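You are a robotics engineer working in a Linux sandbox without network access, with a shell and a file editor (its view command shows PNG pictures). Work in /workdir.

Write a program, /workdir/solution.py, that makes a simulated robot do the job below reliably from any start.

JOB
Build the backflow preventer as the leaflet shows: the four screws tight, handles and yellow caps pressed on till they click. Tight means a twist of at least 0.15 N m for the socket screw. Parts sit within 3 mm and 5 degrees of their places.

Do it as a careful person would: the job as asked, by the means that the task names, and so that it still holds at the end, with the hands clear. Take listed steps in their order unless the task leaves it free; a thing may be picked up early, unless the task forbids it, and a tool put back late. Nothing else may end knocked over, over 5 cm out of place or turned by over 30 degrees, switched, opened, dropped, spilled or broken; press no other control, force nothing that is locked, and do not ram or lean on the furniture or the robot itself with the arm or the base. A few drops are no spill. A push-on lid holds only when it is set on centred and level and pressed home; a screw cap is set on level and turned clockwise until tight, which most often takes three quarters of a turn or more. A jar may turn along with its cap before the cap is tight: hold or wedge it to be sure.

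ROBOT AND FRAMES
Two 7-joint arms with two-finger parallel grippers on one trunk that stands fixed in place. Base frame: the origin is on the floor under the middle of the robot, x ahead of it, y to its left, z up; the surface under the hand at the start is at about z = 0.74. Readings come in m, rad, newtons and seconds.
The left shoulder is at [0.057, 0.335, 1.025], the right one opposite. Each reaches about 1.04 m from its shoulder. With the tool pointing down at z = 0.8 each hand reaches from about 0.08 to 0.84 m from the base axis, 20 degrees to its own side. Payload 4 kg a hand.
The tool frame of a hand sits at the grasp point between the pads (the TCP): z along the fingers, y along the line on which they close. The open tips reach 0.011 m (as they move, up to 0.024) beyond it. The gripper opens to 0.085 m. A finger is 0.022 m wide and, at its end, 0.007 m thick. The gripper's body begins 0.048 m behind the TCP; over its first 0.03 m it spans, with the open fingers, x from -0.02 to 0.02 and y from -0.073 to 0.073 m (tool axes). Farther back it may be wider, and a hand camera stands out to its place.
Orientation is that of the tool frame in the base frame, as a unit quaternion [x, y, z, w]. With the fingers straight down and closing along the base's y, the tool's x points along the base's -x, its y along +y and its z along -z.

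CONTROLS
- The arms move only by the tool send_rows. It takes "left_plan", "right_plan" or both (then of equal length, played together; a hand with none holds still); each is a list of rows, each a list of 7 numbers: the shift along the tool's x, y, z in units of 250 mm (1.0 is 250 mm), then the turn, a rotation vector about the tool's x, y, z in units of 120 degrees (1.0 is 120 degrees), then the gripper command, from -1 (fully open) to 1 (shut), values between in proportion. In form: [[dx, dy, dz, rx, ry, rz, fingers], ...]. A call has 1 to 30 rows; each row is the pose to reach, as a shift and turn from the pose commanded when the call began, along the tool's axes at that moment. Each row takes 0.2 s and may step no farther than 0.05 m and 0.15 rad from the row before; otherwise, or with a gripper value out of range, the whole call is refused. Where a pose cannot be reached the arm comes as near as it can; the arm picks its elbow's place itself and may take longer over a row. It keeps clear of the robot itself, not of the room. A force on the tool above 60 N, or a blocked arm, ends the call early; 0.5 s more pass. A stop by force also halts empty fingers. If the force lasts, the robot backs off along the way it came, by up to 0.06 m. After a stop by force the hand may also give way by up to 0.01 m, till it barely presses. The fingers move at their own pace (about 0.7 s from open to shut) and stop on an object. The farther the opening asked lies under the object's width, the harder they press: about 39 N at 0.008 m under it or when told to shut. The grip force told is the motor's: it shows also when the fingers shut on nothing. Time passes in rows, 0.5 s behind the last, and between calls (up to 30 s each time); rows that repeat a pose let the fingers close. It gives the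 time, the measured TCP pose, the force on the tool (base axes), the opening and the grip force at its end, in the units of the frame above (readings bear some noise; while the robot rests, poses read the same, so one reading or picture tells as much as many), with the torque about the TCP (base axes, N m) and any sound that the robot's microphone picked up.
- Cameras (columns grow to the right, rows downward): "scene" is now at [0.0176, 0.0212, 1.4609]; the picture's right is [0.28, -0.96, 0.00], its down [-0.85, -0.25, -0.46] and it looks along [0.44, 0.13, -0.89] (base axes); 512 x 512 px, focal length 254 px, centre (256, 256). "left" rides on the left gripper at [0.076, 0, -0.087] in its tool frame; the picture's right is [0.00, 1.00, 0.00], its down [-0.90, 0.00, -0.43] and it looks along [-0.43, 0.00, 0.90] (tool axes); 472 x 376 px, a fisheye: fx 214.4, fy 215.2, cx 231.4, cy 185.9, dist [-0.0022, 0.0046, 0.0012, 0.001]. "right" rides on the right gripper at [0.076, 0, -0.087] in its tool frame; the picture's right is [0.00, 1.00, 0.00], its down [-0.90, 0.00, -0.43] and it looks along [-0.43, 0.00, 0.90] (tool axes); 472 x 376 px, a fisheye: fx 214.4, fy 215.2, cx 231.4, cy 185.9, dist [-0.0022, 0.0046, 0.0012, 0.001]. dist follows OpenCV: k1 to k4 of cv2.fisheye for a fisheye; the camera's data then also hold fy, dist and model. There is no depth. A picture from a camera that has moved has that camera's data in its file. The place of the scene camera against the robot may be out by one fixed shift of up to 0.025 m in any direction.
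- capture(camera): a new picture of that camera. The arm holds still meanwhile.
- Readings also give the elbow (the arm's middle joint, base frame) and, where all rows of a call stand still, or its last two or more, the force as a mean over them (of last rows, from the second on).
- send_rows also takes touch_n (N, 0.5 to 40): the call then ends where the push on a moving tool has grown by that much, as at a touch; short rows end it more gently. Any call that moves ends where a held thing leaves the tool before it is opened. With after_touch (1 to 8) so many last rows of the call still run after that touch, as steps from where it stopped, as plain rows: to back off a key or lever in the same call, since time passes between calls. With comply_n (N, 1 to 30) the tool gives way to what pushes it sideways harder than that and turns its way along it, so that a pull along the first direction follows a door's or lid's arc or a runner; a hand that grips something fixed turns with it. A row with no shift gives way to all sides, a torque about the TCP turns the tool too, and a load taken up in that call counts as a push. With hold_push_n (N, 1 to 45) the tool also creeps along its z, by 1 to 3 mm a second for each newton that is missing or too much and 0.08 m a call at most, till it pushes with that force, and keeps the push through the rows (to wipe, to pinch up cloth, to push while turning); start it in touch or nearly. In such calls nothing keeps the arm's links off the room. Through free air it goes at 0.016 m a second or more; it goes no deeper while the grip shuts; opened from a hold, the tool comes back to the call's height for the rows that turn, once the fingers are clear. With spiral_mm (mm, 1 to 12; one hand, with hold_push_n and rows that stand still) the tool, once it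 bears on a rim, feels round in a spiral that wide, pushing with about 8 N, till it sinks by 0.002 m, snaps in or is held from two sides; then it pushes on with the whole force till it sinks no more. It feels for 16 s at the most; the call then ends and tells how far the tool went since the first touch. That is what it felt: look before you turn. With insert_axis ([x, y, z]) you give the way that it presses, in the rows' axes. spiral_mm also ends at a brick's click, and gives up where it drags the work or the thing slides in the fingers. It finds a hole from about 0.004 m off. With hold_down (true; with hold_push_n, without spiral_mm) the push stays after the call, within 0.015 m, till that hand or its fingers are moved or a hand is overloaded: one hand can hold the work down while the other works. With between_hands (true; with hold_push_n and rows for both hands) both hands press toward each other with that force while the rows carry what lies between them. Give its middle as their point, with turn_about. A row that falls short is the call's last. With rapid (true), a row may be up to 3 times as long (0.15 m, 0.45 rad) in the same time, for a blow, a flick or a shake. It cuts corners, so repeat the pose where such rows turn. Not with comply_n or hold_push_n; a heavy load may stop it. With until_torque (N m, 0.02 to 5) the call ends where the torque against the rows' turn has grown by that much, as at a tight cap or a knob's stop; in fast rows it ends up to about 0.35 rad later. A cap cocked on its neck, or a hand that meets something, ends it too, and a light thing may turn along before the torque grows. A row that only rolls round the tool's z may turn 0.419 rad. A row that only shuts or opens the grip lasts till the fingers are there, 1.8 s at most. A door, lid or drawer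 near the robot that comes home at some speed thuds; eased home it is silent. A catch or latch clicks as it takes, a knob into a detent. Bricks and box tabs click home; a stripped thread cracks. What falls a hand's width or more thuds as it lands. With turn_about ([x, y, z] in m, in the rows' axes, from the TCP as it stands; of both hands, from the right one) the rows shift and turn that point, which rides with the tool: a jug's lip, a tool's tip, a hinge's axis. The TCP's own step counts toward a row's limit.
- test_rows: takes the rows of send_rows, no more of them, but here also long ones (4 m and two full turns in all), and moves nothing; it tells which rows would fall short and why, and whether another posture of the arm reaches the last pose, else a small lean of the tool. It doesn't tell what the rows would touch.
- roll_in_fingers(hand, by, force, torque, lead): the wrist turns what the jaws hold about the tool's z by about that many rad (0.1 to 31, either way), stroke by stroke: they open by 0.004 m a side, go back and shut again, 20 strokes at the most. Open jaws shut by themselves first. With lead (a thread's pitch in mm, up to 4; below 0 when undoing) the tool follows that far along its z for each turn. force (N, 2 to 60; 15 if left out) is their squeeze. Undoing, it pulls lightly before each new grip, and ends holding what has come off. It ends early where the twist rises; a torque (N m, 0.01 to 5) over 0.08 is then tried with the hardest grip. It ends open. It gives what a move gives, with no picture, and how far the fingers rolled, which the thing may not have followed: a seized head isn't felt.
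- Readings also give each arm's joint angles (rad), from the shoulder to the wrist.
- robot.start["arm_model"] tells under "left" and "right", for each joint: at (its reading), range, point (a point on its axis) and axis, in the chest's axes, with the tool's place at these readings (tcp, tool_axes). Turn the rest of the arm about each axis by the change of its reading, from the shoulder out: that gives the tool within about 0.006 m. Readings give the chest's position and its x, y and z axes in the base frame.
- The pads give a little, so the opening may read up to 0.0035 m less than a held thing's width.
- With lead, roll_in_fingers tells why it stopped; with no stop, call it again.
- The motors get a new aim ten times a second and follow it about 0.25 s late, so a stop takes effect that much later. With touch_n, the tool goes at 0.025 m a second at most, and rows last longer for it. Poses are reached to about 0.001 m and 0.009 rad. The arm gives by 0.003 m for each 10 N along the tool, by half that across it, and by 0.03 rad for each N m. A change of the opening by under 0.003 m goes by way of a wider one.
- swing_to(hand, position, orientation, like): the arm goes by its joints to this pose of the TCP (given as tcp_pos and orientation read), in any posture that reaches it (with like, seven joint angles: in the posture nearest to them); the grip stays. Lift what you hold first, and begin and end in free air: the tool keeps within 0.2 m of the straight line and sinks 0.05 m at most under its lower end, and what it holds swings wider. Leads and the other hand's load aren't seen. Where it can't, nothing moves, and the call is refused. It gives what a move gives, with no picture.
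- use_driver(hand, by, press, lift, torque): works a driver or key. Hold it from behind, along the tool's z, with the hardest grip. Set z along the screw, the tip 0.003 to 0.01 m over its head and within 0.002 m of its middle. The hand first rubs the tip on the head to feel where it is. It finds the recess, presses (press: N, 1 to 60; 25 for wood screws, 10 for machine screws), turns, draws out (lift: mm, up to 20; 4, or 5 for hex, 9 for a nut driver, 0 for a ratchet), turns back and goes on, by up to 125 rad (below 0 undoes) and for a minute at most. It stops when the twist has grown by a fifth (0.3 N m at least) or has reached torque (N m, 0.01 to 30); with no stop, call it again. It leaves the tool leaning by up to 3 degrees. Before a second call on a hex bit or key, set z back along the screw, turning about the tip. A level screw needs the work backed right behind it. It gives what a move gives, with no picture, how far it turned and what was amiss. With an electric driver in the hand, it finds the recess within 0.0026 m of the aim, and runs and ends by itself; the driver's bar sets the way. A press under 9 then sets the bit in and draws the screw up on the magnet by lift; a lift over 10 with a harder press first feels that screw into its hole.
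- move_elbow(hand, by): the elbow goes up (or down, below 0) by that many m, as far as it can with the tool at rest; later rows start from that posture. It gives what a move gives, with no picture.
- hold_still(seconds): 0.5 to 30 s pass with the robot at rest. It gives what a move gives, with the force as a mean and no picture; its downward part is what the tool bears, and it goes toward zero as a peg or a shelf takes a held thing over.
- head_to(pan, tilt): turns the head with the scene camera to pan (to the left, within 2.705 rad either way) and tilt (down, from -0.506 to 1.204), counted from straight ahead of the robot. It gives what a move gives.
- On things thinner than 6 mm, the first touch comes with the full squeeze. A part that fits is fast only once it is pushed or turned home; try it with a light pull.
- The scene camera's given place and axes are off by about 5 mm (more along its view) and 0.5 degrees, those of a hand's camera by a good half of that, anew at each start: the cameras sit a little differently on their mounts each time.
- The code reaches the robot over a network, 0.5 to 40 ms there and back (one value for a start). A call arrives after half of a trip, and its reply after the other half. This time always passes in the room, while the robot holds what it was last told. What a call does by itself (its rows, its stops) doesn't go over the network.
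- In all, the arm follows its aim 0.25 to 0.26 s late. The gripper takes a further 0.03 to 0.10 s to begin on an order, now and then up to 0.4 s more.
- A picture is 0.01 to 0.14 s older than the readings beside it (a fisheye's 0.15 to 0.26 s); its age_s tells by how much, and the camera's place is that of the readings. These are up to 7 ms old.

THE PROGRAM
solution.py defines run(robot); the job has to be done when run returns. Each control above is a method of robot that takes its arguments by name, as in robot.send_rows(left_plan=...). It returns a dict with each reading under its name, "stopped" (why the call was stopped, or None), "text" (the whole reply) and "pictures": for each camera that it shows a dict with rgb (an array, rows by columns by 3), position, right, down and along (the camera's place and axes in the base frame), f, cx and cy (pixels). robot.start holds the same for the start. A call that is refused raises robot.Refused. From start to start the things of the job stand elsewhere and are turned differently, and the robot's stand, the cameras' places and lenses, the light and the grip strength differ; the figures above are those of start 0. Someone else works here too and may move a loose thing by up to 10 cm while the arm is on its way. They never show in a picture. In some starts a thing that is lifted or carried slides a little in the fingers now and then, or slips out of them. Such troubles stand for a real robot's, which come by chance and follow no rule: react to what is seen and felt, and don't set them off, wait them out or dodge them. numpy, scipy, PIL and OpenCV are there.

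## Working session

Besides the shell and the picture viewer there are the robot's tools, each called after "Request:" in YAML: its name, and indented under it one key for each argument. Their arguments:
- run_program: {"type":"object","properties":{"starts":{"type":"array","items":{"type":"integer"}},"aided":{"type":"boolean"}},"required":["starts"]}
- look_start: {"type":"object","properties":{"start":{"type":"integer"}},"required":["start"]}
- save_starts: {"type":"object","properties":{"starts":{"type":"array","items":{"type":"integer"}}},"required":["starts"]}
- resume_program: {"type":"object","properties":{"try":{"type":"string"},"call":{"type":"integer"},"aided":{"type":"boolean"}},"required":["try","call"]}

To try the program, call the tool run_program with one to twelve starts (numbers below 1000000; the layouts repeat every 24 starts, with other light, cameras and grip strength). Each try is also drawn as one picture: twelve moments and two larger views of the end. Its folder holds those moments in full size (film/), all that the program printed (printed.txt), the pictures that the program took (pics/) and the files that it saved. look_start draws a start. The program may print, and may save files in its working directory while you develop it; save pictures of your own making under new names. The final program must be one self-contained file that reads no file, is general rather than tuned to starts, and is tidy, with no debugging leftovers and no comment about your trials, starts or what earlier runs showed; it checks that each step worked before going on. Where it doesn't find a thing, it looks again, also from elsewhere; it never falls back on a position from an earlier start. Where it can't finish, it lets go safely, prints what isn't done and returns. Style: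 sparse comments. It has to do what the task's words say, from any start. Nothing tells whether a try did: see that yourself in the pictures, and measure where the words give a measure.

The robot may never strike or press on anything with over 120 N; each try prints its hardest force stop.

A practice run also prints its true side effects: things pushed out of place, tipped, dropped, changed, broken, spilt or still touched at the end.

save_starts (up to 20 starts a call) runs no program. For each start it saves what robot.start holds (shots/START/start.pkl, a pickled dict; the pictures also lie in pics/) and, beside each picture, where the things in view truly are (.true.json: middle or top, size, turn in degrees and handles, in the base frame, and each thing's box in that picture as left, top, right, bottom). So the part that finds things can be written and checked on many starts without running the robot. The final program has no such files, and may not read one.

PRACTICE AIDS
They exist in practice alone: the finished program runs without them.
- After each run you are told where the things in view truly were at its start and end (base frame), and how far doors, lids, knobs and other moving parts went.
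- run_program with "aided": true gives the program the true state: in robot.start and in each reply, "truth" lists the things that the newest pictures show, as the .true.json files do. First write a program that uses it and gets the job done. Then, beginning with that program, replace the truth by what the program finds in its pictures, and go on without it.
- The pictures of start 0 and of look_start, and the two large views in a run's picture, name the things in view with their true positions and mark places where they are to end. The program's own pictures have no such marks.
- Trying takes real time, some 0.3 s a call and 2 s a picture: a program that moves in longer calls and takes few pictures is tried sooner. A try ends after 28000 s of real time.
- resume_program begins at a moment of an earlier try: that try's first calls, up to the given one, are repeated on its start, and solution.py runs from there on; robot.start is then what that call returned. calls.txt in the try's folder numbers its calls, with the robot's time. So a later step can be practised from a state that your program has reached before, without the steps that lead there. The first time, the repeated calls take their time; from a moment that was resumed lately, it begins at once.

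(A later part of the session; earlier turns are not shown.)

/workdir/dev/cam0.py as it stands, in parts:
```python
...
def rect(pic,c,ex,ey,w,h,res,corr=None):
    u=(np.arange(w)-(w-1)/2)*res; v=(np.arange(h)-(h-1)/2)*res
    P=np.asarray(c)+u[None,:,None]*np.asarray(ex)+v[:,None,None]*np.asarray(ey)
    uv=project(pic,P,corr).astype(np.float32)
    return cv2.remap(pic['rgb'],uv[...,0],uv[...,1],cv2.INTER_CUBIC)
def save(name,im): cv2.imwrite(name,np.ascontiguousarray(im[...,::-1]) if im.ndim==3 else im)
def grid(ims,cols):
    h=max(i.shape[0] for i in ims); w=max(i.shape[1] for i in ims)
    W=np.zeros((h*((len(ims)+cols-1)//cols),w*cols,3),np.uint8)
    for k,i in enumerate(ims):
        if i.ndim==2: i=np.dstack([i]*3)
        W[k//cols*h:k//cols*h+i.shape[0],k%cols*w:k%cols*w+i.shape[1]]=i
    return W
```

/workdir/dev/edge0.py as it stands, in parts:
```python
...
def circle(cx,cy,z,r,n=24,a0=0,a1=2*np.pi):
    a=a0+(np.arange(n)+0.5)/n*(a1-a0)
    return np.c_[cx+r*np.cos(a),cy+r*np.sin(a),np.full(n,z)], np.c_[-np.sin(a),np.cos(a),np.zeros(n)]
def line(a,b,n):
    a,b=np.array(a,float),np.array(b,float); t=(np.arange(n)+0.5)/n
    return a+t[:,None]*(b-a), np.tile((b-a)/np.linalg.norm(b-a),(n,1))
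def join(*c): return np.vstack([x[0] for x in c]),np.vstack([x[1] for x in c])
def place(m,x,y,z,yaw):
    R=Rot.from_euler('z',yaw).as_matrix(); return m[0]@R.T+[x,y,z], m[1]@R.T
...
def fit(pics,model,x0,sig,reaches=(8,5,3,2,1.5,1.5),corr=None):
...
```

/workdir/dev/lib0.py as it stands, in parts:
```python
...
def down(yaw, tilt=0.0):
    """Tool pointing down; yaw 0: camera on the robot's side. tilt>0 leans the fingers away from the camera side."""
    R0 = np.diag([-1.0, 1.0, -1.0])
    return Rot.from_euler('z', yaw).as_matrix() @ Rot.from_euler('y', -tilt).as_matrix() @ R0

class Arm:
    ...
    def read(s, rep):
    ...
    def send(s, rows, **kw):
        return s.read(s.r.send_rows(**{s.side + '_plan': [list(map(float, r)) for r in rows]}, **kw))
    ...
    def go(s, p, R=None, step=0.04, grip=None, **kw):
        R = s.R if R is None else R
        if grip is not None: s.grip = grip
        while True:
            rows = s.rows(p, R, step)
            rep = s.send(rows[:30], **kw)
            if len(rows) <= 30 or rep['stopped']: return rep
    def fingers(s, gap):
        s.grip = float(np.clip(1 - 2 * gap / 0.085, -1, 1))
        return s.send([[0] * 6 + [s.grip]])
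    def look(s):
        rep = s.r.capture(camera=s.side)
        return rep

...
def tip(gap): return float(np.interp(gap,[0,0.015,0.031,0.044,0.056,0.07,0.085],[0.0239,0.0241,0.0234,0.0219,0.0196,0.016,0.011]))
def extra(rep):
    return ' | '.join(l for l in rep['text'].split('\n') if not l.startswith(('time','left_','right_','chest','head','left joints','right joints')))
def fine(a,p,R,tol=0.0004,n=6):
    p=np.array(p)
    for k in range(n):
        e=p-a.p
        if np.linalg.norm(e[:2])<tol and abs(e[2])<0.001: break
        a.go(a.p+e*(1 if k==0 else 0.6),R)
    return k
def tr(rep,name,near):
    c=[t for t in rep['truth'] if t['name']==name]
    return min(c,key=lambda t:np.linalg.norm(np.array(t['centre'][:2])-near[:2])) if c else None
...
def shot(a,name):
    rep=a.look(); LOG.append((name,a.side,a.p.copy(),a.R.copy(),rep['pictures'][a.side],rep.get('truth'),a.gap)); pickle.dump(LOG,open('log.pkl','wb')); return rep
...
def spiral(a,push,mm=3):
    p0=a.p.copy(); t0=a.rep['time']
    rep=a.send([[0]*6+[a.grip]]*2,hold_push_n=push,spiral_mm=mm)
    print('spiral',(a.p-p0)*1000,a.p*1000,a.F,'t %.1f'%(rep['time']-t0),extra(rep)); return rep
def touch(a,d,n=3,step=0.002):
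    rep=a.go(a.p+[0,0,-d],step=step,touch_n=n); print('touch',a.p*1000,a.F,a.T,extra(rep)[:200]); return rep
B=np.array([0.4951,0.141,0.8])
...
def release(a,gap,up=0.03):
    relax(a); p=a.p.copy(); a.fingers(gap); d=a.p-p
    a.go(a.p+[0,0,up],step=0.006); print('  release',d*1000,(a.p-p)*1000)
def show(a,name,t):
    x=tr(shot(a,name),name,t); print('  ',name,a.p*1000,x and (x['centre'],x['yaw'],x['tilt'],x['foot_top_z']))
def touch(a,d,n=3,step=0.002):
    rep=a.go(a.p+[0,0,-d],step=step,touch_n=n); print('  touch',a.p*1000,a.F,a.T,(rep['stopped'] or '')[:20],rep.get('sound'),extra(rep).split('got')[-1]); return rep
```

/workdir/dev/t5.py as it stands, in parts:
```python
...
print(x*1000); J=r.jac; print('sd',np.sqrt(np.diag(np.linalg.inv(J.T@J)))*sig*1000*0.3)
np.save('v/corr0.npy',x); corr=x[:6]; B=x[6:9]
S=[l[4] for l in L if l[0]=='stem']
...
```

```bash
cd /workdir; cat >> dev/lib0.py <<'EOF'

def grab(a,name,c,ztip,width,yaw,tilt=0.0,opening=None,up=0.87,useyaw=False):
    c=np.array(c); opening=opening or width+0.014
    while True:
        R=down(yaw,tilt)
        a.go([a.p[0],a.p[1],max(a.p[2],up)])
        T=lambda c:np.array([c[0],c[1],ztip])-R[:,2]*tip(width)
        a.go([*T(c)[:2],up],R,grip=1-2*opening/0.085); a.go(T(c)+[0,0,0.04],R)
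        t=tr(a.look(),name,c); n=np.array(t['centre'][:2])
        if np.linalg.norm(n-c)<0.003: break
        print('MOVED',name,t); c=n
        if useyaw: yaw=math.radians(t['yaw']%180)
    a.go(T(c),R,step=0.01); k=fine(a,T(c),R)
    a.fingers(max(0,width-0.009)); print('grab',name,k,(T(c)-a.p)*1000,a.gap,a.rep[a.side+'_grip_force'])
    r=a.go([a.p[0],a.p[1],up],R)
    if r['stopped']: print('LIFT',extra(r))
    return c
def carry(a,p,R,up=0.87):
    r=a.go([p[0],p[1],up],R)
    if r['stopped']: print('CARRY',a.p,a.gap,extra(r))
    a.go(p,R); fine(a,p,R)
    return a.gap
EOF
cat > dev/e9.py <<'EOF'
def run(robot):
    L, Rr = Arm(robot, 'left'), Arm(robot, 'right')
    Rr.go([0.35, -0.35, 1.05],down(-0.8))
    for name,w,zt,zr,zb,cs in (('check seat',0.031,0.754,0.8,0.79,((0.21,-0.011),(0.447,0.202))),('check poppet',0.015,0.762,0.81,0.798,((0.279,-0.063),(0.249,-0.111)))):
      for c,s in zip(cs,(1,-1)):
        t=B+[0,s*0.021,0]; R=down(0.6); h=zt-0.74+tip(w)
        for k in range(3):
            c=grab(L,name,c,zt,w,0.0)
            if carry(L,[t[0],t[1],zr+h+0.002],R)>w-0.004: break
            L.go([0.4,0.1,0.95]); x=tr(shot(L,'lost'),name,np.array(c)); print('LOST',x); c=x['centre'][:2]
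        show(L,name,t)
        touch(L,zr-zb+0.004,6)
        if L.p[2]>zb+h+0.002: spiral(L,8)
        release(L,w+0.008); show(L,name,t)
    for name,c,yaw,ztip,h,tilt in (('cover gasket',(0.354,0.308),94,0.7565,0.0015,0),('domed cover',(0.26,0.381),101,0.7455,-0.0055,-0.36)):
        L.go([L.p[0],L.p[1],0.92])
        grab(L,name,c,ztip,0.056,math.radians(yaw),tilt,opening=0.07,up=0.9,useyaw=True)
        R=down(math.pi/2,tilt); t=B-R[:,2]*tip(0.056)
        carry(L,t+[0,0,0.035-h],R,0.9)
        show(L,name,t)
        p=t+[0,0,0.013-h]
        L.go(p,R,step=0.004,touch_n=4);  print(L.p*1000,L.rep['stopped']); fine(L,p,R)
        show(L,name,t)
        r=touch(L,0.013,4)
        show(L,name,t)
        r=touch(L,0.002,4)
        release(L,0.062,0.04)
        show(L,name,t)
    L.go([0.47,0.141,0.88],down(0))
    for tilt in (0,0.5,1.0):
        R=down(0,tilt); L.go(B+[0,0,0.015]-R@[0.03,0,0.06],R); shot(L,'cover on')
    L.go([0.45,0.2,0.9],down(0))
    grab(L,'socket screw',(0.413,0.276),0.766,0.013,0,up=0.89)
    t=B+[-0.018,0.058,0]; R=down(1.2)
    carry(L,[t[0],t[1],0.823+0.026+tip(0.013)],R,0.89)
    show(L,'socket screw',t)
    touch(L,0.03)
    show(L,'socket screw',t)
    touch(L,0.02,5)
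    show(L,'socket screw',t)
EOF
cat dev/lib0.py dev/e9.py > solution.py
```

```text
(no output)
```

Request:
run_program:
  starts: [0]
  aided: true

```text
start 0: the program ran to its end; ended at 198 s after 192 calls; force stops 0; side effects: bf screw0 is still touched; picture: runs/012_start0/film.png
truly, at the start (base frame, m): check seat middle [0.21, -0.011, 0.75], turned -173.0 degrees; check poppet middle [0.279, -0.063, 0.756], turned -110.0 degrees; check seat middle [0.447, 0.202, 0.75], turned -72.0 degrees; check poppet middle [0.249, -0.111, 0.756], turned 81.0 degrees; cover gasket middle [0.354, 0.308, 0.759], turned -86.0 degrees; domed cover middle [0.26, 0.381, 0.756], turned 101.0 degrees; socket screw middle [0.413, 0.276, 0.756], turned 174.0 degrees; socket screw middle [0.477, -0.086, 0.756], turned 16.0 degrees; socket screw middle [0.32, -0.137, 0.756], turned -89.0 degrees; socket screw middle [0.302, -0.181, 0.756], turned -85.0 degrees; wing handle middle [0.444, 0.059, 0.749], turned -75.0 degrees; wing handle middle [0.276, 0.064, 0.749], turned 59.0 degrees; test cap middle [0.434, 0.127, 0.748], turned -11.0 degrees; test cap middle [0.324, 0.179, 0.748], turned 58.0 degrees; test cap middle [0.335, 0.129, 0.748], turned 53.0 degrees; tee hex key middle [0.498, 0.356, 0.808], turned -2.0 degrees
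truly, at the end (base frame, m): cover gasket middle [0.495, 0.141, 0.801], turned -90.0 degrees; domed cover middle [0.496, 0.141, 0.819], turned 90.0 degrees; socket screw middle [0.477, 0.198, 0.816], turned -120.0 degrees; socket screw middle [0.477, -0.086, 0.756], turned 16.0 degrees; socket screw middle [0.32, -0.137, 0.756], turned -89.0 degrees; socket screw middle [0.302, -0.181, 0.756], turned -85.0 degrees; wing handle middle [0.444, 0.059, 0.749], turned -75.0 degrees; wing handle middle [0.276, 0.064, 0.749], turned 59.0 degrees; test cap middle [0.434, 0.127, 0.748], turned -11.0 degrees; test cap middle [0.324, 0.179, 0.748], turned 58.0 degrees; test cap middle [0.335, 0.129, 0.748], turned 53.0 degrees; tee hex key middle [0.498, 0.356, 0.808], turned -2.0 degrees; key block middle [0.498, 0.356, 0.761], turned -2.0 degrees; gasket rest middle [0.354, 0.308, 0.749], turned -86.0 degrees; backflow leaflet middle [0.681, 0.208, 0.873], turned -86.0 degrees; screw block middle [0.38, -0.045, 0.753], turned -90.0 degrees
 0, [0.798, 0.83])
grab check poppet 4 [-0.1  0.2  0.5] 0.0141 32.7
   check poppet [494.9 120.5 858.7] ([0.495, 0.121, 0.826], 114.0, 0, [0.81, 0.842])
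  touch [494.8 120.3 846.3] [-0.3 -2.9  3.5] [-0.11  0.02  0.  ]  None 
spiral [ 1.6 -2.5  0.1] [496.4 117.8 846.4] [-0.5  0.1  0.6] t 9.1 the left tool went since the first touch: [0.0017, -0.0024, 0.0001] | stopped in row 2 (left hand): it sank and bears again, or is held from two sides; the commanded pose is now the measured one
  relax 0 [496.4 117.6 846.4] [-0.27  0.45  0.63]
  release [0. 0. 0.] [ 1.2  0.2 29.4]
   check poppet [497.6 117.8 875.8] ([0.496, 0.119, 0.814], 114.0, 0, [0.798, 0.83])
grab cover gasket 4 [0.4 0.  0.2] 0.0559 38.4
   cover gasket [494.9 141.3 853.2] ([0.495, 0.141, 0.837], -90.0, 1, [0.835, 0.839])
[494.4 141.6 830.9] None
   cover gasket [495.  141.3 831.5] ([0.495, 0.141, 0.815], -90.0, 1, [0.813, 0.817])
  touch [495.5 141.6 819.5] [1.1 0.5 2.5] [-0.04  0.07 -0.04]  None 
   cover gasket [495.5 141.6 819.5] ([0.495, 0.141, 0.803], -90.0, 1, [0.801, 0.805])
  touch [495.1 141.6 819.2] [ 0.8 -0.7  0.3] [0.   0.   0.02] stopped in row 2 (le None 
  relax 0 [495.  141.6 819.2] [ 0.2  -0.35  0.24]
  release [ 0.  -0.2  0.1] [ 1.2 -0.1 40.1]
   cover gasket [496.2 141.5 859.3] ([0.495, 0.141, 0.801], -90.0, 0, [0.8, 0.803])
grab domed cover 1 [-0.12  0.08  0.14] 0.056 32.9
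   domed cover [495.  148.2 858.3] ([0.495, 0.141, 0.851], 90.0, 0, [0.834, 0.867])
[493.9 149.4 835.8] None
   domed cover [494.8 148.  836.6] ([0.495, 0.141, 0.829], 91.0, 0, [0.812, 0.845])
  touch [495.2 147.6 826.8] [ 0.2  1.  -0.1] [ 0.06 -0.06  0.07] stopped in row 7 (le None 
   domed cover [495.2 147.6 826.8] ([0.495, 0.141, 0.819], 91.0, 0, [0.803, 0.835])
  touch [495.2 147.6 826.8] [-0.6 -0.5 -0.2] [ 0.08 -0.04  0.01] stopped in row 2 (le None 
  relax 1 [495.2 148.  826.9] [ 0.29 -0.73 -0.05]
  release [0.1 0.  0. ] [ 0.2  0.  40.3]
   domed cover [495.4 148.  867.2] ([0.495, 0.141, 0.819], 91.0, 0, [0.803, 0.835])
grab socket screw 5 [ 0.3   0.1  -0.03] 0.0131 29.6
   socket screw [478.2 199.1 873.3] ([0.478, 0.2, 0.84], -119.0, 0, [0.823, 0.856])
  touch [478.3 199.8 866. ] [-0.4  0.   0. ] [0.   0.03 0.01] stopped in row 6 (le None 
   socket screw [478.3 199.8 866. ] ([0.479, 0.2, 0.832], -119.0, 0, [0.816, 0.849])
  touch [477.  197.8 849.5] [-2.4 -2.3 -0.4] [-0.01 -0.01  0.01] stopped in row 11 (l None 
   socket screw [477.  197.8 849.5] ([0.477, 0.198, 0.816], -120.0, 0, [0.799, 0.832])
```

```bash
cd /workdir; R=$(ls -d runs/* | tail -1); grep -E "MOVED|LOST|CARRY|LIFT" $R/printed.txt | cut -c1-300; tail -1 $R/calls.txt
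```

```text
192 198.1 s capture
```

```bash
cd /workdir; cat > dev/t6.py <<'EOF'
from edge0 import *
L=pickle.load(open('runs/012_start0/log.pkl','rb'))
x=np.load('v/corr0.npy'); corr=x[:6]; B=x[6:9]
S=[l[4] for l in L if l[0]=='cover on']
def side(pic,c,w=720,h=300,res=0.00022):
    im=rect(pic,c,[0,-1,0],[0,0,-1],w,h,res,corr)
    for k in range(-16,17):
        u=int(round((w-1)/2+k*0.005/res)); cv2.line(im,(u,0),(u,6 if k%2 else 12),(255,0,0),1)
        if k%2==0: cv2.putText(im,'%.0f'%((c[1]-B[1]-k*0.005)*1000),(u-10,22),0,0.35,(255,0,0))
        v=int(round((h-1)/2+k*0.005/res))
        cv2.line(im,(0,v),(8,v),(255,0,0),1); cv2.putText(im,'%.0f'%((c[2]-B[2]-k*0.005)*1000),(10,v+4),0,0.35,(255,0,0))
    return im
g=lambda im:(255*(im/255.)**0.6).astype(np.uint8)
ims=[g(side(S[2],B+[-0.028,0,0.02])),g(rect(S[0],B+[0,0,0.016],[0,-1,0],[-1,0,0],720,300,0.00022,corr))]
H=[]
for n in ('check seat','check poppet','cover gasket','domed cover','socket screw'):
    l=[l for l in L if l[0]==n]
    for k in (0,-1) if n!='socket screw' else (0,):
        H.append(l[k][4]['rgb'][::-1,::-1][70:310,96:384])
save('v/a.png',np.vstack([np.hstack(ims),grid(H,5)]))
np.set_printoptions(precision=2,suppress=True,linewidth=150)
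def model(x):
    bx,by,yaw,zp,zb,rb,rh,zd,rd=x
    m=join(line((-.028,-.05,zp),(-.028,.05,zp),30),line((.028,-.05,zp),(.028,.05,zp),30),
      *[circle(a*.018,b*.058,zb,r,16) for a in(-1,1) for b in(-1,1) for r in (rb,rh)],*[circle(0,b*.021,zd,rd,40) for b in (-1,1)])
    return place(m,bx,by,0.8,yaw)
xx,r,E=fit(S,model,np.array([.4955,.141,0,.010,.016,.008,.0045,.035,.017]),[.002,.002,.03,.002,.002,.001,.001,.002,.002],reaches=(3,2,1.5,1.5),corr=corr); print(xx*1000)
EOF
python3 dev/t6.py
cat > dev/e10.py <<'EOF'
def run(robot):
    L, Rr = Arm(robot, 'left'), Arm(robot, 'right')
    L.grip=0.9; t=B+[-0.018,0.058,0]
    print(L.q)
    for k in range(4):
        rep=L.read(robot.roll_in_fingers(hand='left',by=15,force=25,torque=0.25,lead=1.25)); print(L.p*1000,L.q,L.gap,L.F,L.T,rep['time'],extra(rep))
        show(L,'socket screw',t)
EOF
cat dev/lib0.py dev/e10.py > solution.py
```

```text
[495.7  141.87  -0.72   9.67  16.32   8.86   4.34  34.72  16.52]
```

View /workdir/v/a.png

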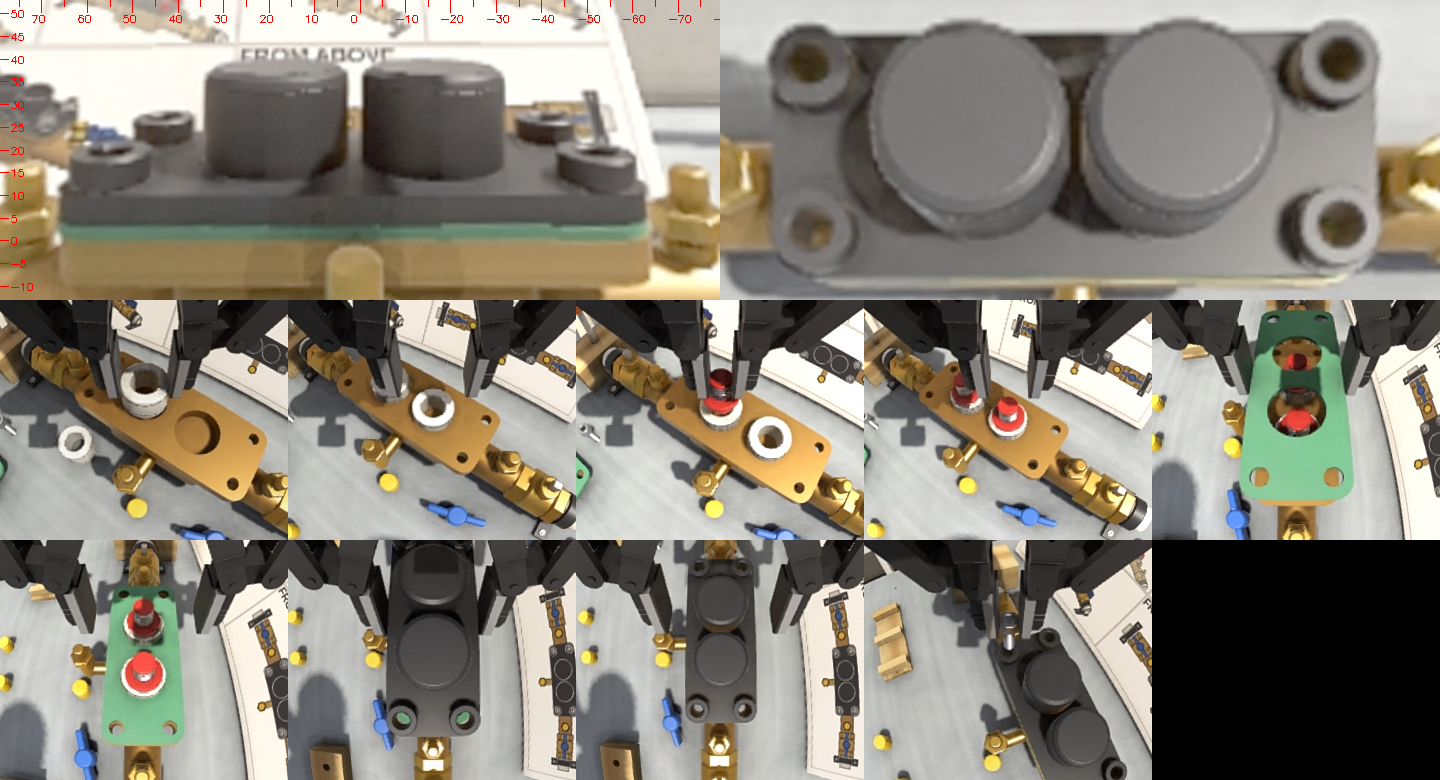

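Request:
resume_program:
  try: "runs/012_start0"
  call: 192
  aided: true

```text
start 0: the program ran to its end; ended at 412 s after 8 calls; force stops 0; side effects: none; picture: runs/013_start0/film.png
truly, at the start (base frame, m): check seat middle [0.21, -0.011, 0.75], turned -173.0 degrees; check poppet middle [0.279, -0.063, 0.756], turned -110.0 degrees; check seat middle [0.447, 0.202, 0.75], turned -72.0 degrees; check poppet middle [0.249, -0.111, 0.756], turned 81.0 degrees; cover gasket middle [0.354, 0.308, 0.759], turned -86.0 degrees; domed cover middle [0.26, 0.381, 0.756], turned 101.0 degrees; socket screw middle [0.413, 0.276, 0.756], turned 174.0 degrees; socket screw middle [0.477, -0.086, 0.756], turned 16.0 degrees; socket screw middle [0.32, -0.137, 0.756], turned -89.0 degrees; socket screw middle [0.302, -0.181, 0.756], turned -85.0 degrees; wing handle middle [0.444, 0.059, 0.749], turned -75.0 degrees; wing handle middle [0.276, 0.064, 0.749], turned 59.0 degrees; test cap middle [0.434, 0.127, 0.748], turned -11.0 degrees; test cap middle [0.324, 0.179, 0.748], turned 58.0 degrees; test cap middle [0.335, 0.129, 0.748], turned 53.0 degrees; tee hex key middle [0.498, 0.356, 0.808], turned -2.0 degrees
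truly, at the end (base frame, m): cover gasket middle [0.495, 0.14, 0.801], turned -90.0 degrees; domed cover middle [0.496, 0.14, 0.819], turned 90.0 degrees; socket screw middle [0.477, 0.198, 0.808], turned 31.0 degrees; socket screw middle [0.477, -0.086, 0.756], turned 16.0 degrees; socket screw middle [0.32, -0.137, 0.756], turned -89.0 degrees; socket screw middle [0.302, -0.181, 0.756], turned -85.0 degrees; wing handle middle [0.444, 0.059, 0.749], turned -75.0 degrees; wing handle middle [0.276, 0.064, 0.749], turned 59.0 degrees; test cap middle [0.434, 0.127, 0.748], turned -11.0 degrees; test cap middle [0.324, 0.179, 0.748], turned 58.0 degrees; test cap middle [0.335, 0.129, 0.748], turned 53.0 degrees; tee hex key middle [0.498, 0.356, 0.808], turned -2.0 degrees; key block middle [0.498, 0.356, 0.761], turned -2.0 degrees; gasket rest middle [0.351, 0.307, 0.749], turned -87.0 degrees; backflow leaflet middle [0.681, 0.208, 0.873], turned -86.0 degrees; screw block middle [0.38, -0.045, 0.753], turned -90.0 degrees
[-0.45  1.18 -1.54  1.82  1.2   1.43  0.59]
[477.  198.  846.2] [-0.41  0.93 -1.22  1.81  0.96  1.12  3.06] 0.0197 [-0.7 -0.3  0.2] [ 0.    0.04 -0.02] 267.2 fingers rolled: 14.835 | strokes: 6
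   socket screw [477.  198.  846.2] ([0.477, 0.198, 0.813], 101.0, 0, [0.797, 0.83])
[476.6 199.  843.4] [-0.34  0.8  -1.    1.82  0.79  0.96  2.52] 0.0197 [-0.3 -0.6 -0.7] [-0.01 -0.01 -0.02] 337.0 fingers rolled: 14.992 | strokes: 6
   socket screw [476.6 199.  843.4] ([0.477, 0.198, 0.81], -40.0, 0, [0.794, 0.827])
[477.  198.5 841.2] [ 0.02  0.59 -0.37  1.84  0.24  0.74  0.67] 0.0197 [ 0.7  0.6 -0.7] [ 0.01 -0.01  0.01] 401.1 fingers rolled: 11.222 | strokes: 6 | stopped: the twist at the wrist rose to the torque asked for
   socket screw [477.  198.5 841.2] ([0.477, 0.198, 0.808], 37.0, 0, [0.792, 0.825])
[476.7 198.8 841.1] [ 0.01  0.59 -0.4   1.85  0.29  0.74  0.79] 0.0201 [0.  0.2 0.2] [0.01 0.04 0.  ] 412.2 fingers rolled: 0.035 | strokes: 2 | stopped: the twist at the wrist rose to the torque asked for
   socket screw [476.7 198.8 841.1] ([0.477, 0.198, 0.808], 31.0, 0, [0.792, 0.825])
```

```bash
cd /workdir; cat >> dev/lib0.py <<'EOF'

def roll(a,ang,dz=0,rate=0.4,**kw):
    n=max(1,math.ceil(abs(ang)/rate))
    return a.send([[0,0,dz*k/n/0.25,0,0,ang*k/n/math.radians(120),a.grip] for k in range(1,n+1)],**kw)
def yaw_of(a): return math.atan2(-a.R[1,0],-a.R[0,0])
EOF
cat > dev/e11.py <<'EOF'
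def run(robot):
    L, Rr = Arm(robot, 'left'), Arm(robot, 'right')
    L.grip=0.9; t=B+[-0.018,0.058,0]
    L.fingers(0.02)
    z=L.p[2]
    for k in range(14):
        t0=L.rep['time']
        roll(L,(-1.8-L.q[6]))
        fine(L,[t[0],t[1],z],down(yaw_of(L)),tol=0.0007,n=3)
        L.fingers(0.0); g=L.rep['left_grip_force']; y0=yaw_of(L); F0=L.F
        try: r=roll(L,4.2,4.2/6.283*0.00125,until_torque=0.12)
        except robot.Refused as e:
            print('REF',e); r=roll(L,4.2,until_torque=0.12)
        z-=4.2/6.283*0.00125
        print(k,L.p*1000,g,F0,L.F,L.T,'%.2f'%((y0-yaw_of(L))%6.283),L.q[6],'%.1f'%(L.rep['time']-t0),(r['stopped'] or '')[:90])
        if r['stopped']: break
        L.fingers(0.02)
    show(L,'socket screw',t)
    for k in range(8):
        roll(L,0.05); print(L.T,'%.3f'%yaw_of(L),extra(L.rep))
    show(L,'socket screw',t)
    release(L,0.022,0.04)
    show(L,'socket screw',t)
    L.go([0.4,0.1,0.9],down(1.2))
    grab(L,'wing handle',(0.276,0.064),0.747,0.018,math.radians(59),useyaw=True)
    t=B+[0,-0.13,0]; R=down(math.pi/2)
    carry(L,[t[0],t[1],0.807+0.007+0.003+tip(0.018)],R,0.89); show(L,'wing handle',t)
    for n in (3,6,10,15,20):
        touch(L,0.016 if n==3 else 0.006,n); L.read(robot.hold_still(seconds=0.5)); print('    ',L.p*1000,L.rep['left_mean force'])
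    show(L,'wing handle',t)
    release(L,0.028,0.04); show(L,'wing handle',t)
    grab(L,'test cap',(0.324,0.179),0.747,0.016,0.8)
    t=B+[0,-0.09,0]
    carry(L,[t[0],t[1],0.807+0.007+0.003+tip(0.016)],R,0.89); show(L,'test cap',t)
    for n in (3,6,10,15,20):
        touch(L,0.016 if n==3 else 0.006,n); L.read(robot.hold_still(seconds=0.5)); print('    ',L.p*1000,L.rep['left_mean force'])
    show(L,'test cap',t)
    release(L,0.028,0.04); show(L,'test cap',t)
EOF
cat dev/lib0.py dev/e11.py > solution.py
```

```text
(no output)
```

Request:
resume_program:
  try: "runs/012_start0"
  call: 192
  aided: true

```text
start 0: the program ran to its end; ended at 390 s after 135 calls; force stops 0; side effects: none; picture: runs/014_start0/film.png
truly, at the start (base frame, m): check seat middle [0.21, -0.011, 0.75], turned -173.0 degrees; check poppet middle [0.279, -0.063, 0.756], turned -110.0 degrees; check seat middle [0.447, 0.202, 0.75], turned -72.0 degrees; check poppet middle [0.249, -0.111, 0.756], turned 81.0 degrees; cover gasket middle [0.354, 0.308, 0.759], turned -86.0 degrees; domed cover middle [0.26, 0.381, 0.756], turned 101.0 degrees; socket screw middle [0.413, 0.276, 0.756], turned 174.0 degrees; socket screw middle [0.477, -0.086, 0.756], turned 16.0 degrees; socket screw middle [0.32, -0.137, 0.756], turned -89.0 degrees; socket screw middle [0.302, -0.181, 0.756], turned -85.0 degrees; wing handle middle [0.444, 0.059, 0.749], turned -75.0 degrees; wing handle middle [0.276, 0.064, 0.749], turned 59.0 degrees; test cap middle [0.434, 0.127, 0.748], turned -11.0 degrees; test cap middle [0.324, 0.179, 0.748], turned 58.0 degrees; test cap middle [0.335, 0.129, 0.748], turned 53.0 degrees; tee hex key middle [0.498, 0.356, 0.808], turned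 -2.0 degrees
truly, at the end (base frame, m): cover gasket middle [0.496, 0.14, 0.801], turned -89.0 degrees; domed cover middle [0.496, 0.14, 0.819], turned 90.0 degrees; socket screw middle [0.477, 0.198, 0.808], turned -111.0 degrees; socket screw middle [0.477, -0.086, 0.756], turned 16.0 degrees; socket screw middle [0.32, -0.137, 0.756], turned -89.0 degrees; socket screw middle [0.302, -0.181, 0.756], turned -85.0 degrees; wing handle middle [0.444, 0.059, 0.749], turned -75.0 degrees; wing handle middle [0.495, 0.01, 0.807], turned 90.0 degrees; test cap middle [0.434, 0.127, 0.748], turned -11.0 degrees; test cap middle [0.495, 0.05, 0.805], turned 97.0 degrees; test cap middle [0.335, 0.129, 0.748], turned 53.0 degrees; screw block middle [0.38, -0.045, 0.753], turned -90.0 degrees; backflow leaflet middle [0.681, 0.208, 0.873], turned -86.0 degrees; yellow plug middle [0.412, -0.16, 0.747], turned -90.0 degrees; yellow plug middle [0.412, -0.208, 0.747], turned -90.0 degrees; tee hex key middle [0.498, 0.356, 0.808], turned -2.0 degrees
088 
[ 0.   -0.04  0.09] -0.140 
[-0.07  0.02  0.13] -0.188 
[-0.04  0.04  0.13] -0.243 
[ 0.01 -0.04  0.1 ] -0.289 
[ 0.   -0.06  0.05] -0.342 
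[0.05 0.03 0.1 ] -0.390 
[-0.04  0.    0.07] -0.443 
   socket screw [476.6 198.2 841.2] ([0.477, 0.198, 0.808], -111.0, 0, [0.792, 0.825])
  relax 0 [476.6 198.2 841.2] [-0.02  0.11  0.02]
  release [0. 0. 0.] [ 0.4  0.3 40.1]
   socket screw [477.  198.5 881.3] ([0.477, 0.198, 0.808], -111.0, 0, [0.792, 0.825])
grab wing handle 2 [-0.3  -0.1  -0.83] 0.0181 29.4
   wing handle [494.9  11.3 841.4] ([0.495, 0.011, 0.819], 90.0, 0, [0.81, 0.829])
  touch [495.   10.2 828.8] [-1.  -1.  -1.5] [-0.01 -0.04 -0.01] stopped in row 9 (le None 
     [495.   10.2 828.8] [-0.81, -0.8, -2.49]
  touch [495.   10.2 828.8] [-1.1  0.3  0.7] [0.01 0.05 0.  ] stopped in row 4 (le None 
     [495.   10.2 828.8] [0.22, -1.48, -0.47]
  touch [495.   10.2 828.8] [-1.4 -0.3  7.8] [ 0.01  0.04 -0.01]  None 
     [495.   10.2 828.8] [-1.37, -0.49, 8.39]
  touch [495.   10.2 828.8] [-4.7  2.2 20.6] [0.07 0.12 0.01]  None 
     [495.   10.2 828.7] [-4.61, 2.04, 20.18]
  touch [495.   10.  826.7] [-5.3  3.1 27.6] [ 0.1   0.16 -0.03]  None 
     [495.   10.  826.7] [-6.11, 3.27, 26.51]
   wing handle [495.   10.  826.7] ([0.495, 0.01, 0.807], 90.0, 0, [0.797, 0.816])
  relax 3 [495.   10.  826.6] [ 0.81 -1.95  4.15]
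  release [-1.5  0.9 -1.2] [-0.3  1.6 38.8]
   wing handle [494.7  11.6 865.4] ([0.495, 0.01, 0.807], 90.0, 0, [0.797, 0.816])
grab test cap 4 [-0.2  -0.3  -0.34] 0.0161 29.3
   test cap [495.5  50.5 841.1] ([0.496, 0.05, 0.818], 99.0, 0, [0.81, 0.826])
  touch [495.   51.  829.5] [ 0.1 -0.5  0.6] [ 0.   -0.02 -0.03] stopped in row 9 (le None 
     [495.   51.  829.6] [0.12, -0.2, 0.5]
  touch [495.2  50.9 829.5] [0.  0.  1.4] [-0.01  0.    0.  ] stopped in row 4 (le None 
     [495.2  50.9 829.5] [-0.45, -0.02, 0.84]
  touch [494.8  50.7 828.4] [-0.6 -0.6  0.8] [ 0.02 -0.01  0.02] stopped in row 4 (le None 
     [494.8  50.8 828.4] [0.76, -1.01, -0.29]
  touch [494.8  50.8 828.4] [-2.6 -0.6 10.3] [-0.02  0.02 -0.02]  None 
     [494.8  50.8 828.4] [-1.51, -0.29, 10.4]
  touch [494.8  50.8 828.4] [-4.8  1.2 19.5] [0.06 0.09 0.01]  None 
     [494.8  50.8 828.4] [-4.48, 1.84, 19.72]
   test cap [494.8  50.8 828.4] ([0.495, 0.05, 0.805], 98.0, 0, [0.797, 0.813])
  relax 3 [494.8  50.8 828.4] [ 2.37 -1.82  1.21]
  release [-0.7 -0.1 -1.3] [ 0.8  0.1 38.8]
   test cap [495.6  50.9 867.2] ([0.495, 0.05, 0.805], 97.0, 0, [0.797, 0.813])
```

```bash
cd /workdir; R=$(ls -d runs/* | tail -1); cut -c1-260 $R/printed.txt | head -38; tail -1 $R/calls.txt
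```

```text
0 [476.5 198.2 848.8] 39.2 [ 1.4 -2.4  0.7] [-2.9 -4.   0. ] [-0.03  0.03 -0.01] 4.21 2.468 7.8 
1 [476.3 198.4 849.3] 38.3 [ 0.8 -2.5  0.8] [-3.7 -0.8  3.7] [ 0.04  0.04 -0.02] 4.20 2.45 8.5 
2 [476.6 198.5 846.3] 38.9 [ 1.5 -1.8  0.1] [-2.2 -4.2 -0.5] [-0.02  0.07 -0.02] 4.21 2.416 8.3 
3 [476.6 198.3 845.3] 38.3 [-0.7 -0.5  0.6] [-5.9 -0.8  0.7] [0.07 0.06 0.03] 4.20 2.361 9.8 
4 [475.9 198.5 844.6] 38.8 [ 1.7 -1.5  1.6] [-2.7 -0.8  2.8] [ 0.01  0.05 -0.02] 4.20 2.379 8.3 
5 [476.1 198.9 843.7] 38.8 [ 1.1 -1.   1.1] [-5.7 -2.7  0. ] [ 0.02  0.09 -0.01] 4.21 2.414 8.5 
6 [476.6 198.5 843.9] 38.9 [-1.1  0.   1.5] [-6.   0.7  4.3] [ 0.08  0.06 -0.01] 4.20 2.414 8.9 
7 [476.1 198.6 841.5] 39.3 [0.5 2.6 2.7] [-4.7 -1.1  0. ] [-0.02  0.08  0.  ] 4.21 2.421 8.2 
8 [476.7 198.1 841.2] 38.7 [-1.1 -1.8  3.2] [0.7 0.4 0.6] [-0.04  0.03 -0.08] 3.80 2.166 8.8 stopped in row 11 (left hand): the torque grew by the amount asked; the commanded pose is 
   socket screw [476.7 198.1 841.2] ([0.477, 0.198, 0.808], -98.0, 0, [0.792, 0.825])
[ 0.01 -0.01  0.17] -0.088 
[ 0.   -0.04  0.09] -0.140 
[-0.07  0.02  0.13] -0.188 
[-0.04  0.04  0.13] -0.243 
[ 0.01 -0.04  0.1 ] -0.289 
[ 0.   -0.06  0.05] -0.342 
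[0.05 0.03 0.1 ] -0.390 
[-0.04  0.    0.07] -0.443 
   socket screw [476.6 198.2 841.2] ([0.477, 0.198, 0.808], -111.0, 0, [0.792, 0.825])
  relax 0 [476.6 198.2 841.2] [-0.02  0.11  0.02]
  release [0. 0. 0.] [ 0.4  0.3 40.1]
   socket screw [477.  198.5 881.3] ([0.477, 0.198, 0.808], -111.0, 0, [0.792, 0.825])
grab wing handle 2 [-0.3  -0.1  -0.83] 0.0181 29.4
   wing handle [494.9  11.3 841.4] ([0.495, 0.011, 0.819], 90.0, 0, [0.81, 0.829])
  touch [495.   10.2 828.8] [-1.  -1.  -1.5] [-0.01 -0.04 -0.01] stopped in row 9 (le None 
     [495.   10.2 828.8] [-0.81, -0.8, -2.49]
  touch [495.   10.2 828.8] [-1.1  0.3  0.7] [0.01 0.05 0.  ] stopped in row 4 (le None 
     [495.   10.2 828.8] [0.22, -1.48, -0.47]
  touch [495.   10.2 828.8] [-1.4 -0.3  7.8] [ 0.01  0.04 -0.01]  None 
     [495.   10.2 828.8] [-1.37, -0.49, 8.39]
  touch [495.   10.2 828.8] [-4.7  2.2 20.6] [0.07 0.12 0.01]  None 
     [495.   10.2 828.7] [-4.61, 2.04, 20.18]
  touch [495.   10.  826.7] [-5.3  3.1 27.6] [ 0.1   0.16 -0.03]  None 
     [495.   10.  826.7] [-6.11, 3.27, 26.51]
   wing handle [495.   10.  826.7] ([0.495, 0.01, 0.807], 90.0, 0, [0.797, 0.816])
  relax 3 [495.   10.  826.6] [ 0.81 -1.95  4.15]
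  release [-1.5  0.9 -1.2] [-0.3  1.6 38.8]
   wing handle [494.7  11.6 865.4] ([0.495, 0.01, 0.807], 90.0, 0, [0.797, 0.816])
327 389.6 s capture
```

```bash
cd /workdir; cat > dev/e12.py <<'EOF'
def run(robot):
    L, Rr = Arm(robot, 'left'), Arm(robot, 'right')
    L.grip=0.9; t=B+[-0.018,0.058,0]
    def sy():
        x=tr(L.rep,'socket screw',t); return x and (x['yaw'],x['foot_top_z'])
    L.fingers(0.02)
    z=L.p[2]
    for k in range(14):
        roll(L,(-1.8-L.q[6]))
        fine(L,[t[0],t[1],z],down(yaw_of(L)),tol=0.0007,n=2)
        L.fingers(0.0); y0=yaw_of(L)
        r=roll(L,4.2,4.2/6.283*0.00125,until_torque=0.1)
        z=max(z-4.2/6.283*0.00125,0.842)
        print(k,L.p*1000,L.T,'%.2f'%((y0-yaw_of(L))%6.283),sy())
        L.fingers(0.02)
        if r['stopped']: break
    show(L,'socket screw',t)
    roll(L,(-1.0-L.q[6])); fine(L,[t[0],t[1],0.842],down(yaw_of(L)))
    for tq in (0.15,0.2,0.25,0.3,0.4):
        t0=L.rep['time']
        rep=L.read(robot.roll_in_fingers(hand='left',by=6,force=40,torque=tq,lead=1.25)); print(tq,L.p*1000,L.q[6],L.gap,'%.1f'%(rep['time']-t0),extra(rep)); show(L,'socket screw',t)
    L.grip=0.5
    L.go(L.p+[0,0,0.05],step=0.01); L.go([0.45,0.2,0.93],down(0.3))
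    grab(L,'tee hex key',(0.498,0.356),0.848,0.016,math.radians(-2),up=0.99); L.fingers(0)
    shot(L,'key'); print(tr(L.rep,'tee hex key',t),L.p)
    R=down(1.5); carry(L,[t[0],t[1],0.825+0.005+0.098+tip(0.016)],R,0.99); show(L,'tee hex key',t)
    for tq in (0.15,0.25,0.4,0.7):
        t0=L.rep['time']
        rep=L.read(robot.use_driver(hand='left',by=3,press=10,lift=5,torque=tq)); print(tq,L.p*1000,L.q[6],L.T,'%.1f'%(rep['time']-t0),extra(rep)); show(L,'socket screw',t); show(L,'tee hex key',t)
        R=down(yaw_of(L)); p=[t[0],t[1],0.825+0.005+0.098+tip(0.016)]; L.go(L.p+[0,0,0.008]); L.go(p,R); fine(L,p,R)
EOF
cat dev/lib0.py dev/e12.py > solution.py
```

```text
(no output)
```

Request:
resume_program:
  try: "runs/012_start0"
  call: 192
  aided: true

```text
start 0: the program ran to its end; ended at 545 s after 107 calls; force stops 0; side effects: bf key is still touched; picture: runs/015_start0/film.png
truly, at the start (base frame, m): check seat middle [0.21, -0.011, 0.75], turned -173.0 degrees; check poppet middle [0.279, -0.063, 0.756], turned -110.0 degrees; check seat middle [0.447, 0.202, 0.75], turned -72.0 degrees; check poppet middle [0.249, -0.111, 0.756], turned 81.0 degrees; cover gasket middle [0.354, 0.308, 0.759], turned -86.0 degrees; domed cover middle [0.26, 0.381, 0.756], turned 101.0 degrees; socket screw middle [0.413, 0.276, 0.756], turned 174.0 degrees; socket screw middle [0.477, -0.086, 0.756], turned 16.0 degrees; socket screw middle [0.32, -0.137, 0.756], turned -89.0 degrees; socket screw middle [0.302, -0.181, 0.756], turned -85.0 degrees; wing handle middle [0.444, 0.059, 0.749], turned -75.0 degrees; wing handle middle [0.276, 0.064, 0.749], turned 59.0 degrees; test cap middle [0.434, 0.127, 0.748], turned -11.0 degrees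; test cap middle [0.324, 0.179, 0.748], turned 58.0 degrees; test cap middle [0.335, 0.129, 0.748], turned 53.0 degrees; tee hex key middle [0.498, 0.356, 0.808], turned -2.0 degrees
truly, at the end (base frame, m): cover gasket middle [0.495, 0.141, 0.801], turned -90.0 degrees; domed cover middle [0.496, 0.14, 0.819], turned 90.0 degrees; socket screw middle [0.477, -0.086, 0.756], turned 16.0 degrees; socket screw middle [0.32, -0.137, 0.756], turned -89.0 degrees; socket screw middle [0.302, -0.181, 0.756], turned -85.0 degrees; wing handle middle [0.444, 0.059, 0.749], turned -75.0 degrees; wing handle middle [0.276, 0.064, 0.749], turned 59.0 degrees; test cap middle [0.434, 0.127, 0.748], turned -11.0 degrees; test cap middle [0.324, 0.179, 0.748], turned 58.0 degrees; test cap middle [0.335, 0.129, 0.748], turned 53.0 degrees; tee hex key middle [0.477, 0.199, 0.885], turned -141.0 degrees; backflow leaflet middle [0.681, 0.208, 0.873], turned -86.0 degrees; key block middle [0.497, 0.356, 0.761], turned -2.0 degrees; gasket rest middle [0.351, 0.307, 0.749], turned -87.0 degrees; green plug middle [0.412, -0.344, 0.747], turned -90.0 degrees; green drip tube middle [0.313, -0.368, 0.744]
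 0.198, 0.808], -98.0, 0, [0.792, 0.825])
0.15 [477.  198.2 844. ] 0.716 0.0184 11.9 fingers rolled: 0.035 | strokes: 2 | stopped: the twist at the wrist rose to the torque asked for
   socket screw [477.  198.2 844. ] ([0.477, 0.198, 0.808], -102.0, 0, [0.792, 0.825])
0.2 [477.  198.1 844.2] 0.838 0.0184 11.4 fingers rolled: 0.017 | strokes: 2 | stopped: the twist at the wrist rose to the torque asked for
   socket screw [477.  198.1 844.2] ([0.477, 0.198, 0.808], -111.0, 0, [0.792, 0.825])
0.25 [476.8 198.2 844.2] 0.925 0.0187 11.7 fingers rolled: 0.035 | strokes: 2 | stopped: the twist at the wrist rose to the torque asked for
   socket screw [476.8 198.2 844.2] ([0.477, 0.198, 0.808], -115.0, 0, [0.792, 0.825])
0.3 [477.  198.1 845.3] 1.133 0.0187 45.3 fingers rolled: 3.7 | strokes: 7 | stopped: the twist at the wrist rose to the torque asked for
   socket screw [477.  198.1 845.3] ([0.477, 0.198, 0.808], -118.0, 0, [0.792, 0.825])
0.4 [477.  198.1 846.3] 0.827 0.0181 33.9 fingers rolled: 6.004 | strokes: 4
   socket screw [477.  198.1 846.3] ([0.477, 0.198, 0.808], -120.0, 0, [0.792, 0.825])
grab tee hex key 4 [-0.2   0.2   0.06] 0.0162 29.4
{'name': 'tee hex key', 'centre': [0.497, 0.355, 0.927], 'size': [0.096, 0.016, 0.116], 'yaw': -2.0, 'tilt': 0, 'foot_top_z': [0.869, 0.985]} [0.5  0.35 0.99]
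   tee hex key [477.  199.2 952.1] ([0.477, 0.2, 0.884], 86.0, 1, [0.825, 0.942])
0.15 [475.5 204.2 951.6] -1.714 [0.   0.01 0.  ] 62.9 turned: 0.0 | stopped: the bit has found no recess
   socket screw [475.5 204.2 951.6] ([0.477, -0.086, 0.756], 16.0, 0, [0.74, 0.773])
   tee hex key [475.5 204.2 951.6] ([0.474, 0.205, 0.884], -86.0, 1, [0.825, 0.942])
0.25 [478.9 197.9 946. ] -1.047 [-0.02  0.07  0.  ] 13.1 turned: 0.087 | stopped: the twist has grown
   socket screw [478.9 197.9 946. ] ([0.477, -0.086, 0.756], 16.0, 0, [0.74, 0.773])
   tee hex key [478.9 197.9 946. ] ([0.478, 0.198, 0.878], -129.0, 1, [0.819, 0.937])
0.4 [476.6 197.3 946. ] -0.974 [-0.02 -0.01  0.01] 9.9 turned: 0.0 | stopped: the twist has grown
   socket screw [476.6 197.3 946. ] ([0.477, -0.086, 0.756], 16.0, 0, [0.74, 0.773])
   tee hex key [476.6 197.3 946. ] ([0.477, 0.198, 0.878], -135.0, 0, [0.82, 0.936])
0.7 [476.1 198.1 945.5] -0.888 [ 0.12 -0.04  0.03] 9.8 turned: 0.07 | stopped: the grip bears no more twist
   socket screw [476.1 198.1 945.5] ([0.477, -0.086, 0.756], 16.0, 0, [0.74, 0.773])
   tee hex key [476.1 198.1 945.5] ([0.477, 0.198, 0.878], -141.0, 0, [0.82, 0.936])
```

```bash
cd /workdir; R=$(ls -d runs/* | tail -1); cut -c1-200 $R/printed.txt | head -22; tail -1 $R/calls.txt
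```

```text
0 [476.9 198.  848.9] [-0.18  0.01  0.01] 4.21 (-3.0, [0.798, 0.831])
1 [476.7 197.9 848.2] [ 0.   -0.06  0.01] 4.20 (119.0, [0.798, 0.831])
2 [476.8 198.3 847.3] [-0.03 -0.07 -0.02] 4.21 (-121.0, [0.797, 0.83])
3 [476.5 198.5 847.7] [ 0.01 -0.03 -0.03] 4.20 (3.0, [0.796, 0.829])
4 [476.9 198.4 844. ] [ 0.   -0.03  0.  ] 4.20 (122.0, [0.795, 0.828])
5 [476.4 198.3 844.6] [ 0.05 -0.01 -0.01] 4.20 (-119.0, [0.794, 0.827])
6 [476.7 198.5 842.3] [ 0.02 -0.09 -0.02] 4.20 (0.0, [0.793, 0.826])
7 [477.1 198.  841.4] [ 0.02 -0.05 -0.04] 4.20 (119.0, [0.793, 0.826])
8 [476.2 198.3 842.6] [-0.02  0.01 -0.04] 3.85 (-98.0, [0.792, 0.825])
   socket screw [476.1 198.3 842.4] ([0.477, 0.198, 0.808], -98.0, 0, [0.792, 0.825])
0.15 [477.  198.2 844. ] 0.716 0.0184 11.9 fingers rolled: 0.035 | strokes: 2 | stopped: the twist at the wrist rose to the torque asked for
   socket screw [477.  198.2 844. ] ([0.477, 0.198, 0.808], -102.0, 0, [0.792, 0.825])
0.2 [477.  198.1 844.2] 0.838 0.0184 11.4 fingers rolled: 0.017 | strokes: 2 | stopped: the twist at the wrist rose to the torque asked for
   socket screw [477.  198.1 844.2] ([0.477, 0.198, 0.808], -111.0, 0, [0.792, 0.825])
0.25 [476.8 198.2 844.2] 0.925 0.0187 11.7 fingers rolled: 0.035 | strokes: 2 | stopped: the twist at the wrist rose to the torque asked for
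   socket screw [476.8 198.2 844.2] ([0.477, 0.198, 0.808], -115.0, 0, [0.792, 0.825])
0.3 [477.  198.1 845.3] 1.133 0.0187 45.3 fingers rolled: 3.7 | strokes: 7 | stopped: the twist at the wrist rose to the torque asked for
   socket screw [477.  198.1 845.3] ([0.477, 0.198, 0.808], -118.0, 0, [0.792, 0.825])
0.4 [477.  198.1 846.3] 0.827 0.0181 33.9 fingers rolled: 6.004 | strokes: 4
   socket screw [477.  198.1 846.3] ([0.477, 0.198, 0.808], -120.0, 0, [0.792, 0.825])
grab tee hex key 4 [-0.2   0.2   0.06] 0.0162 29.4
{'name': 'tee hex key', 'centre': [0.497, 0.355, 0.927], 'size': [0.096, 0.016, 0.116], 'yaw': -2.0, 'tilt': 0, 'foot_top_z': [0.869, 0.985]} [0.5  0.35 0.99]
299 545.0 s send_rows
```

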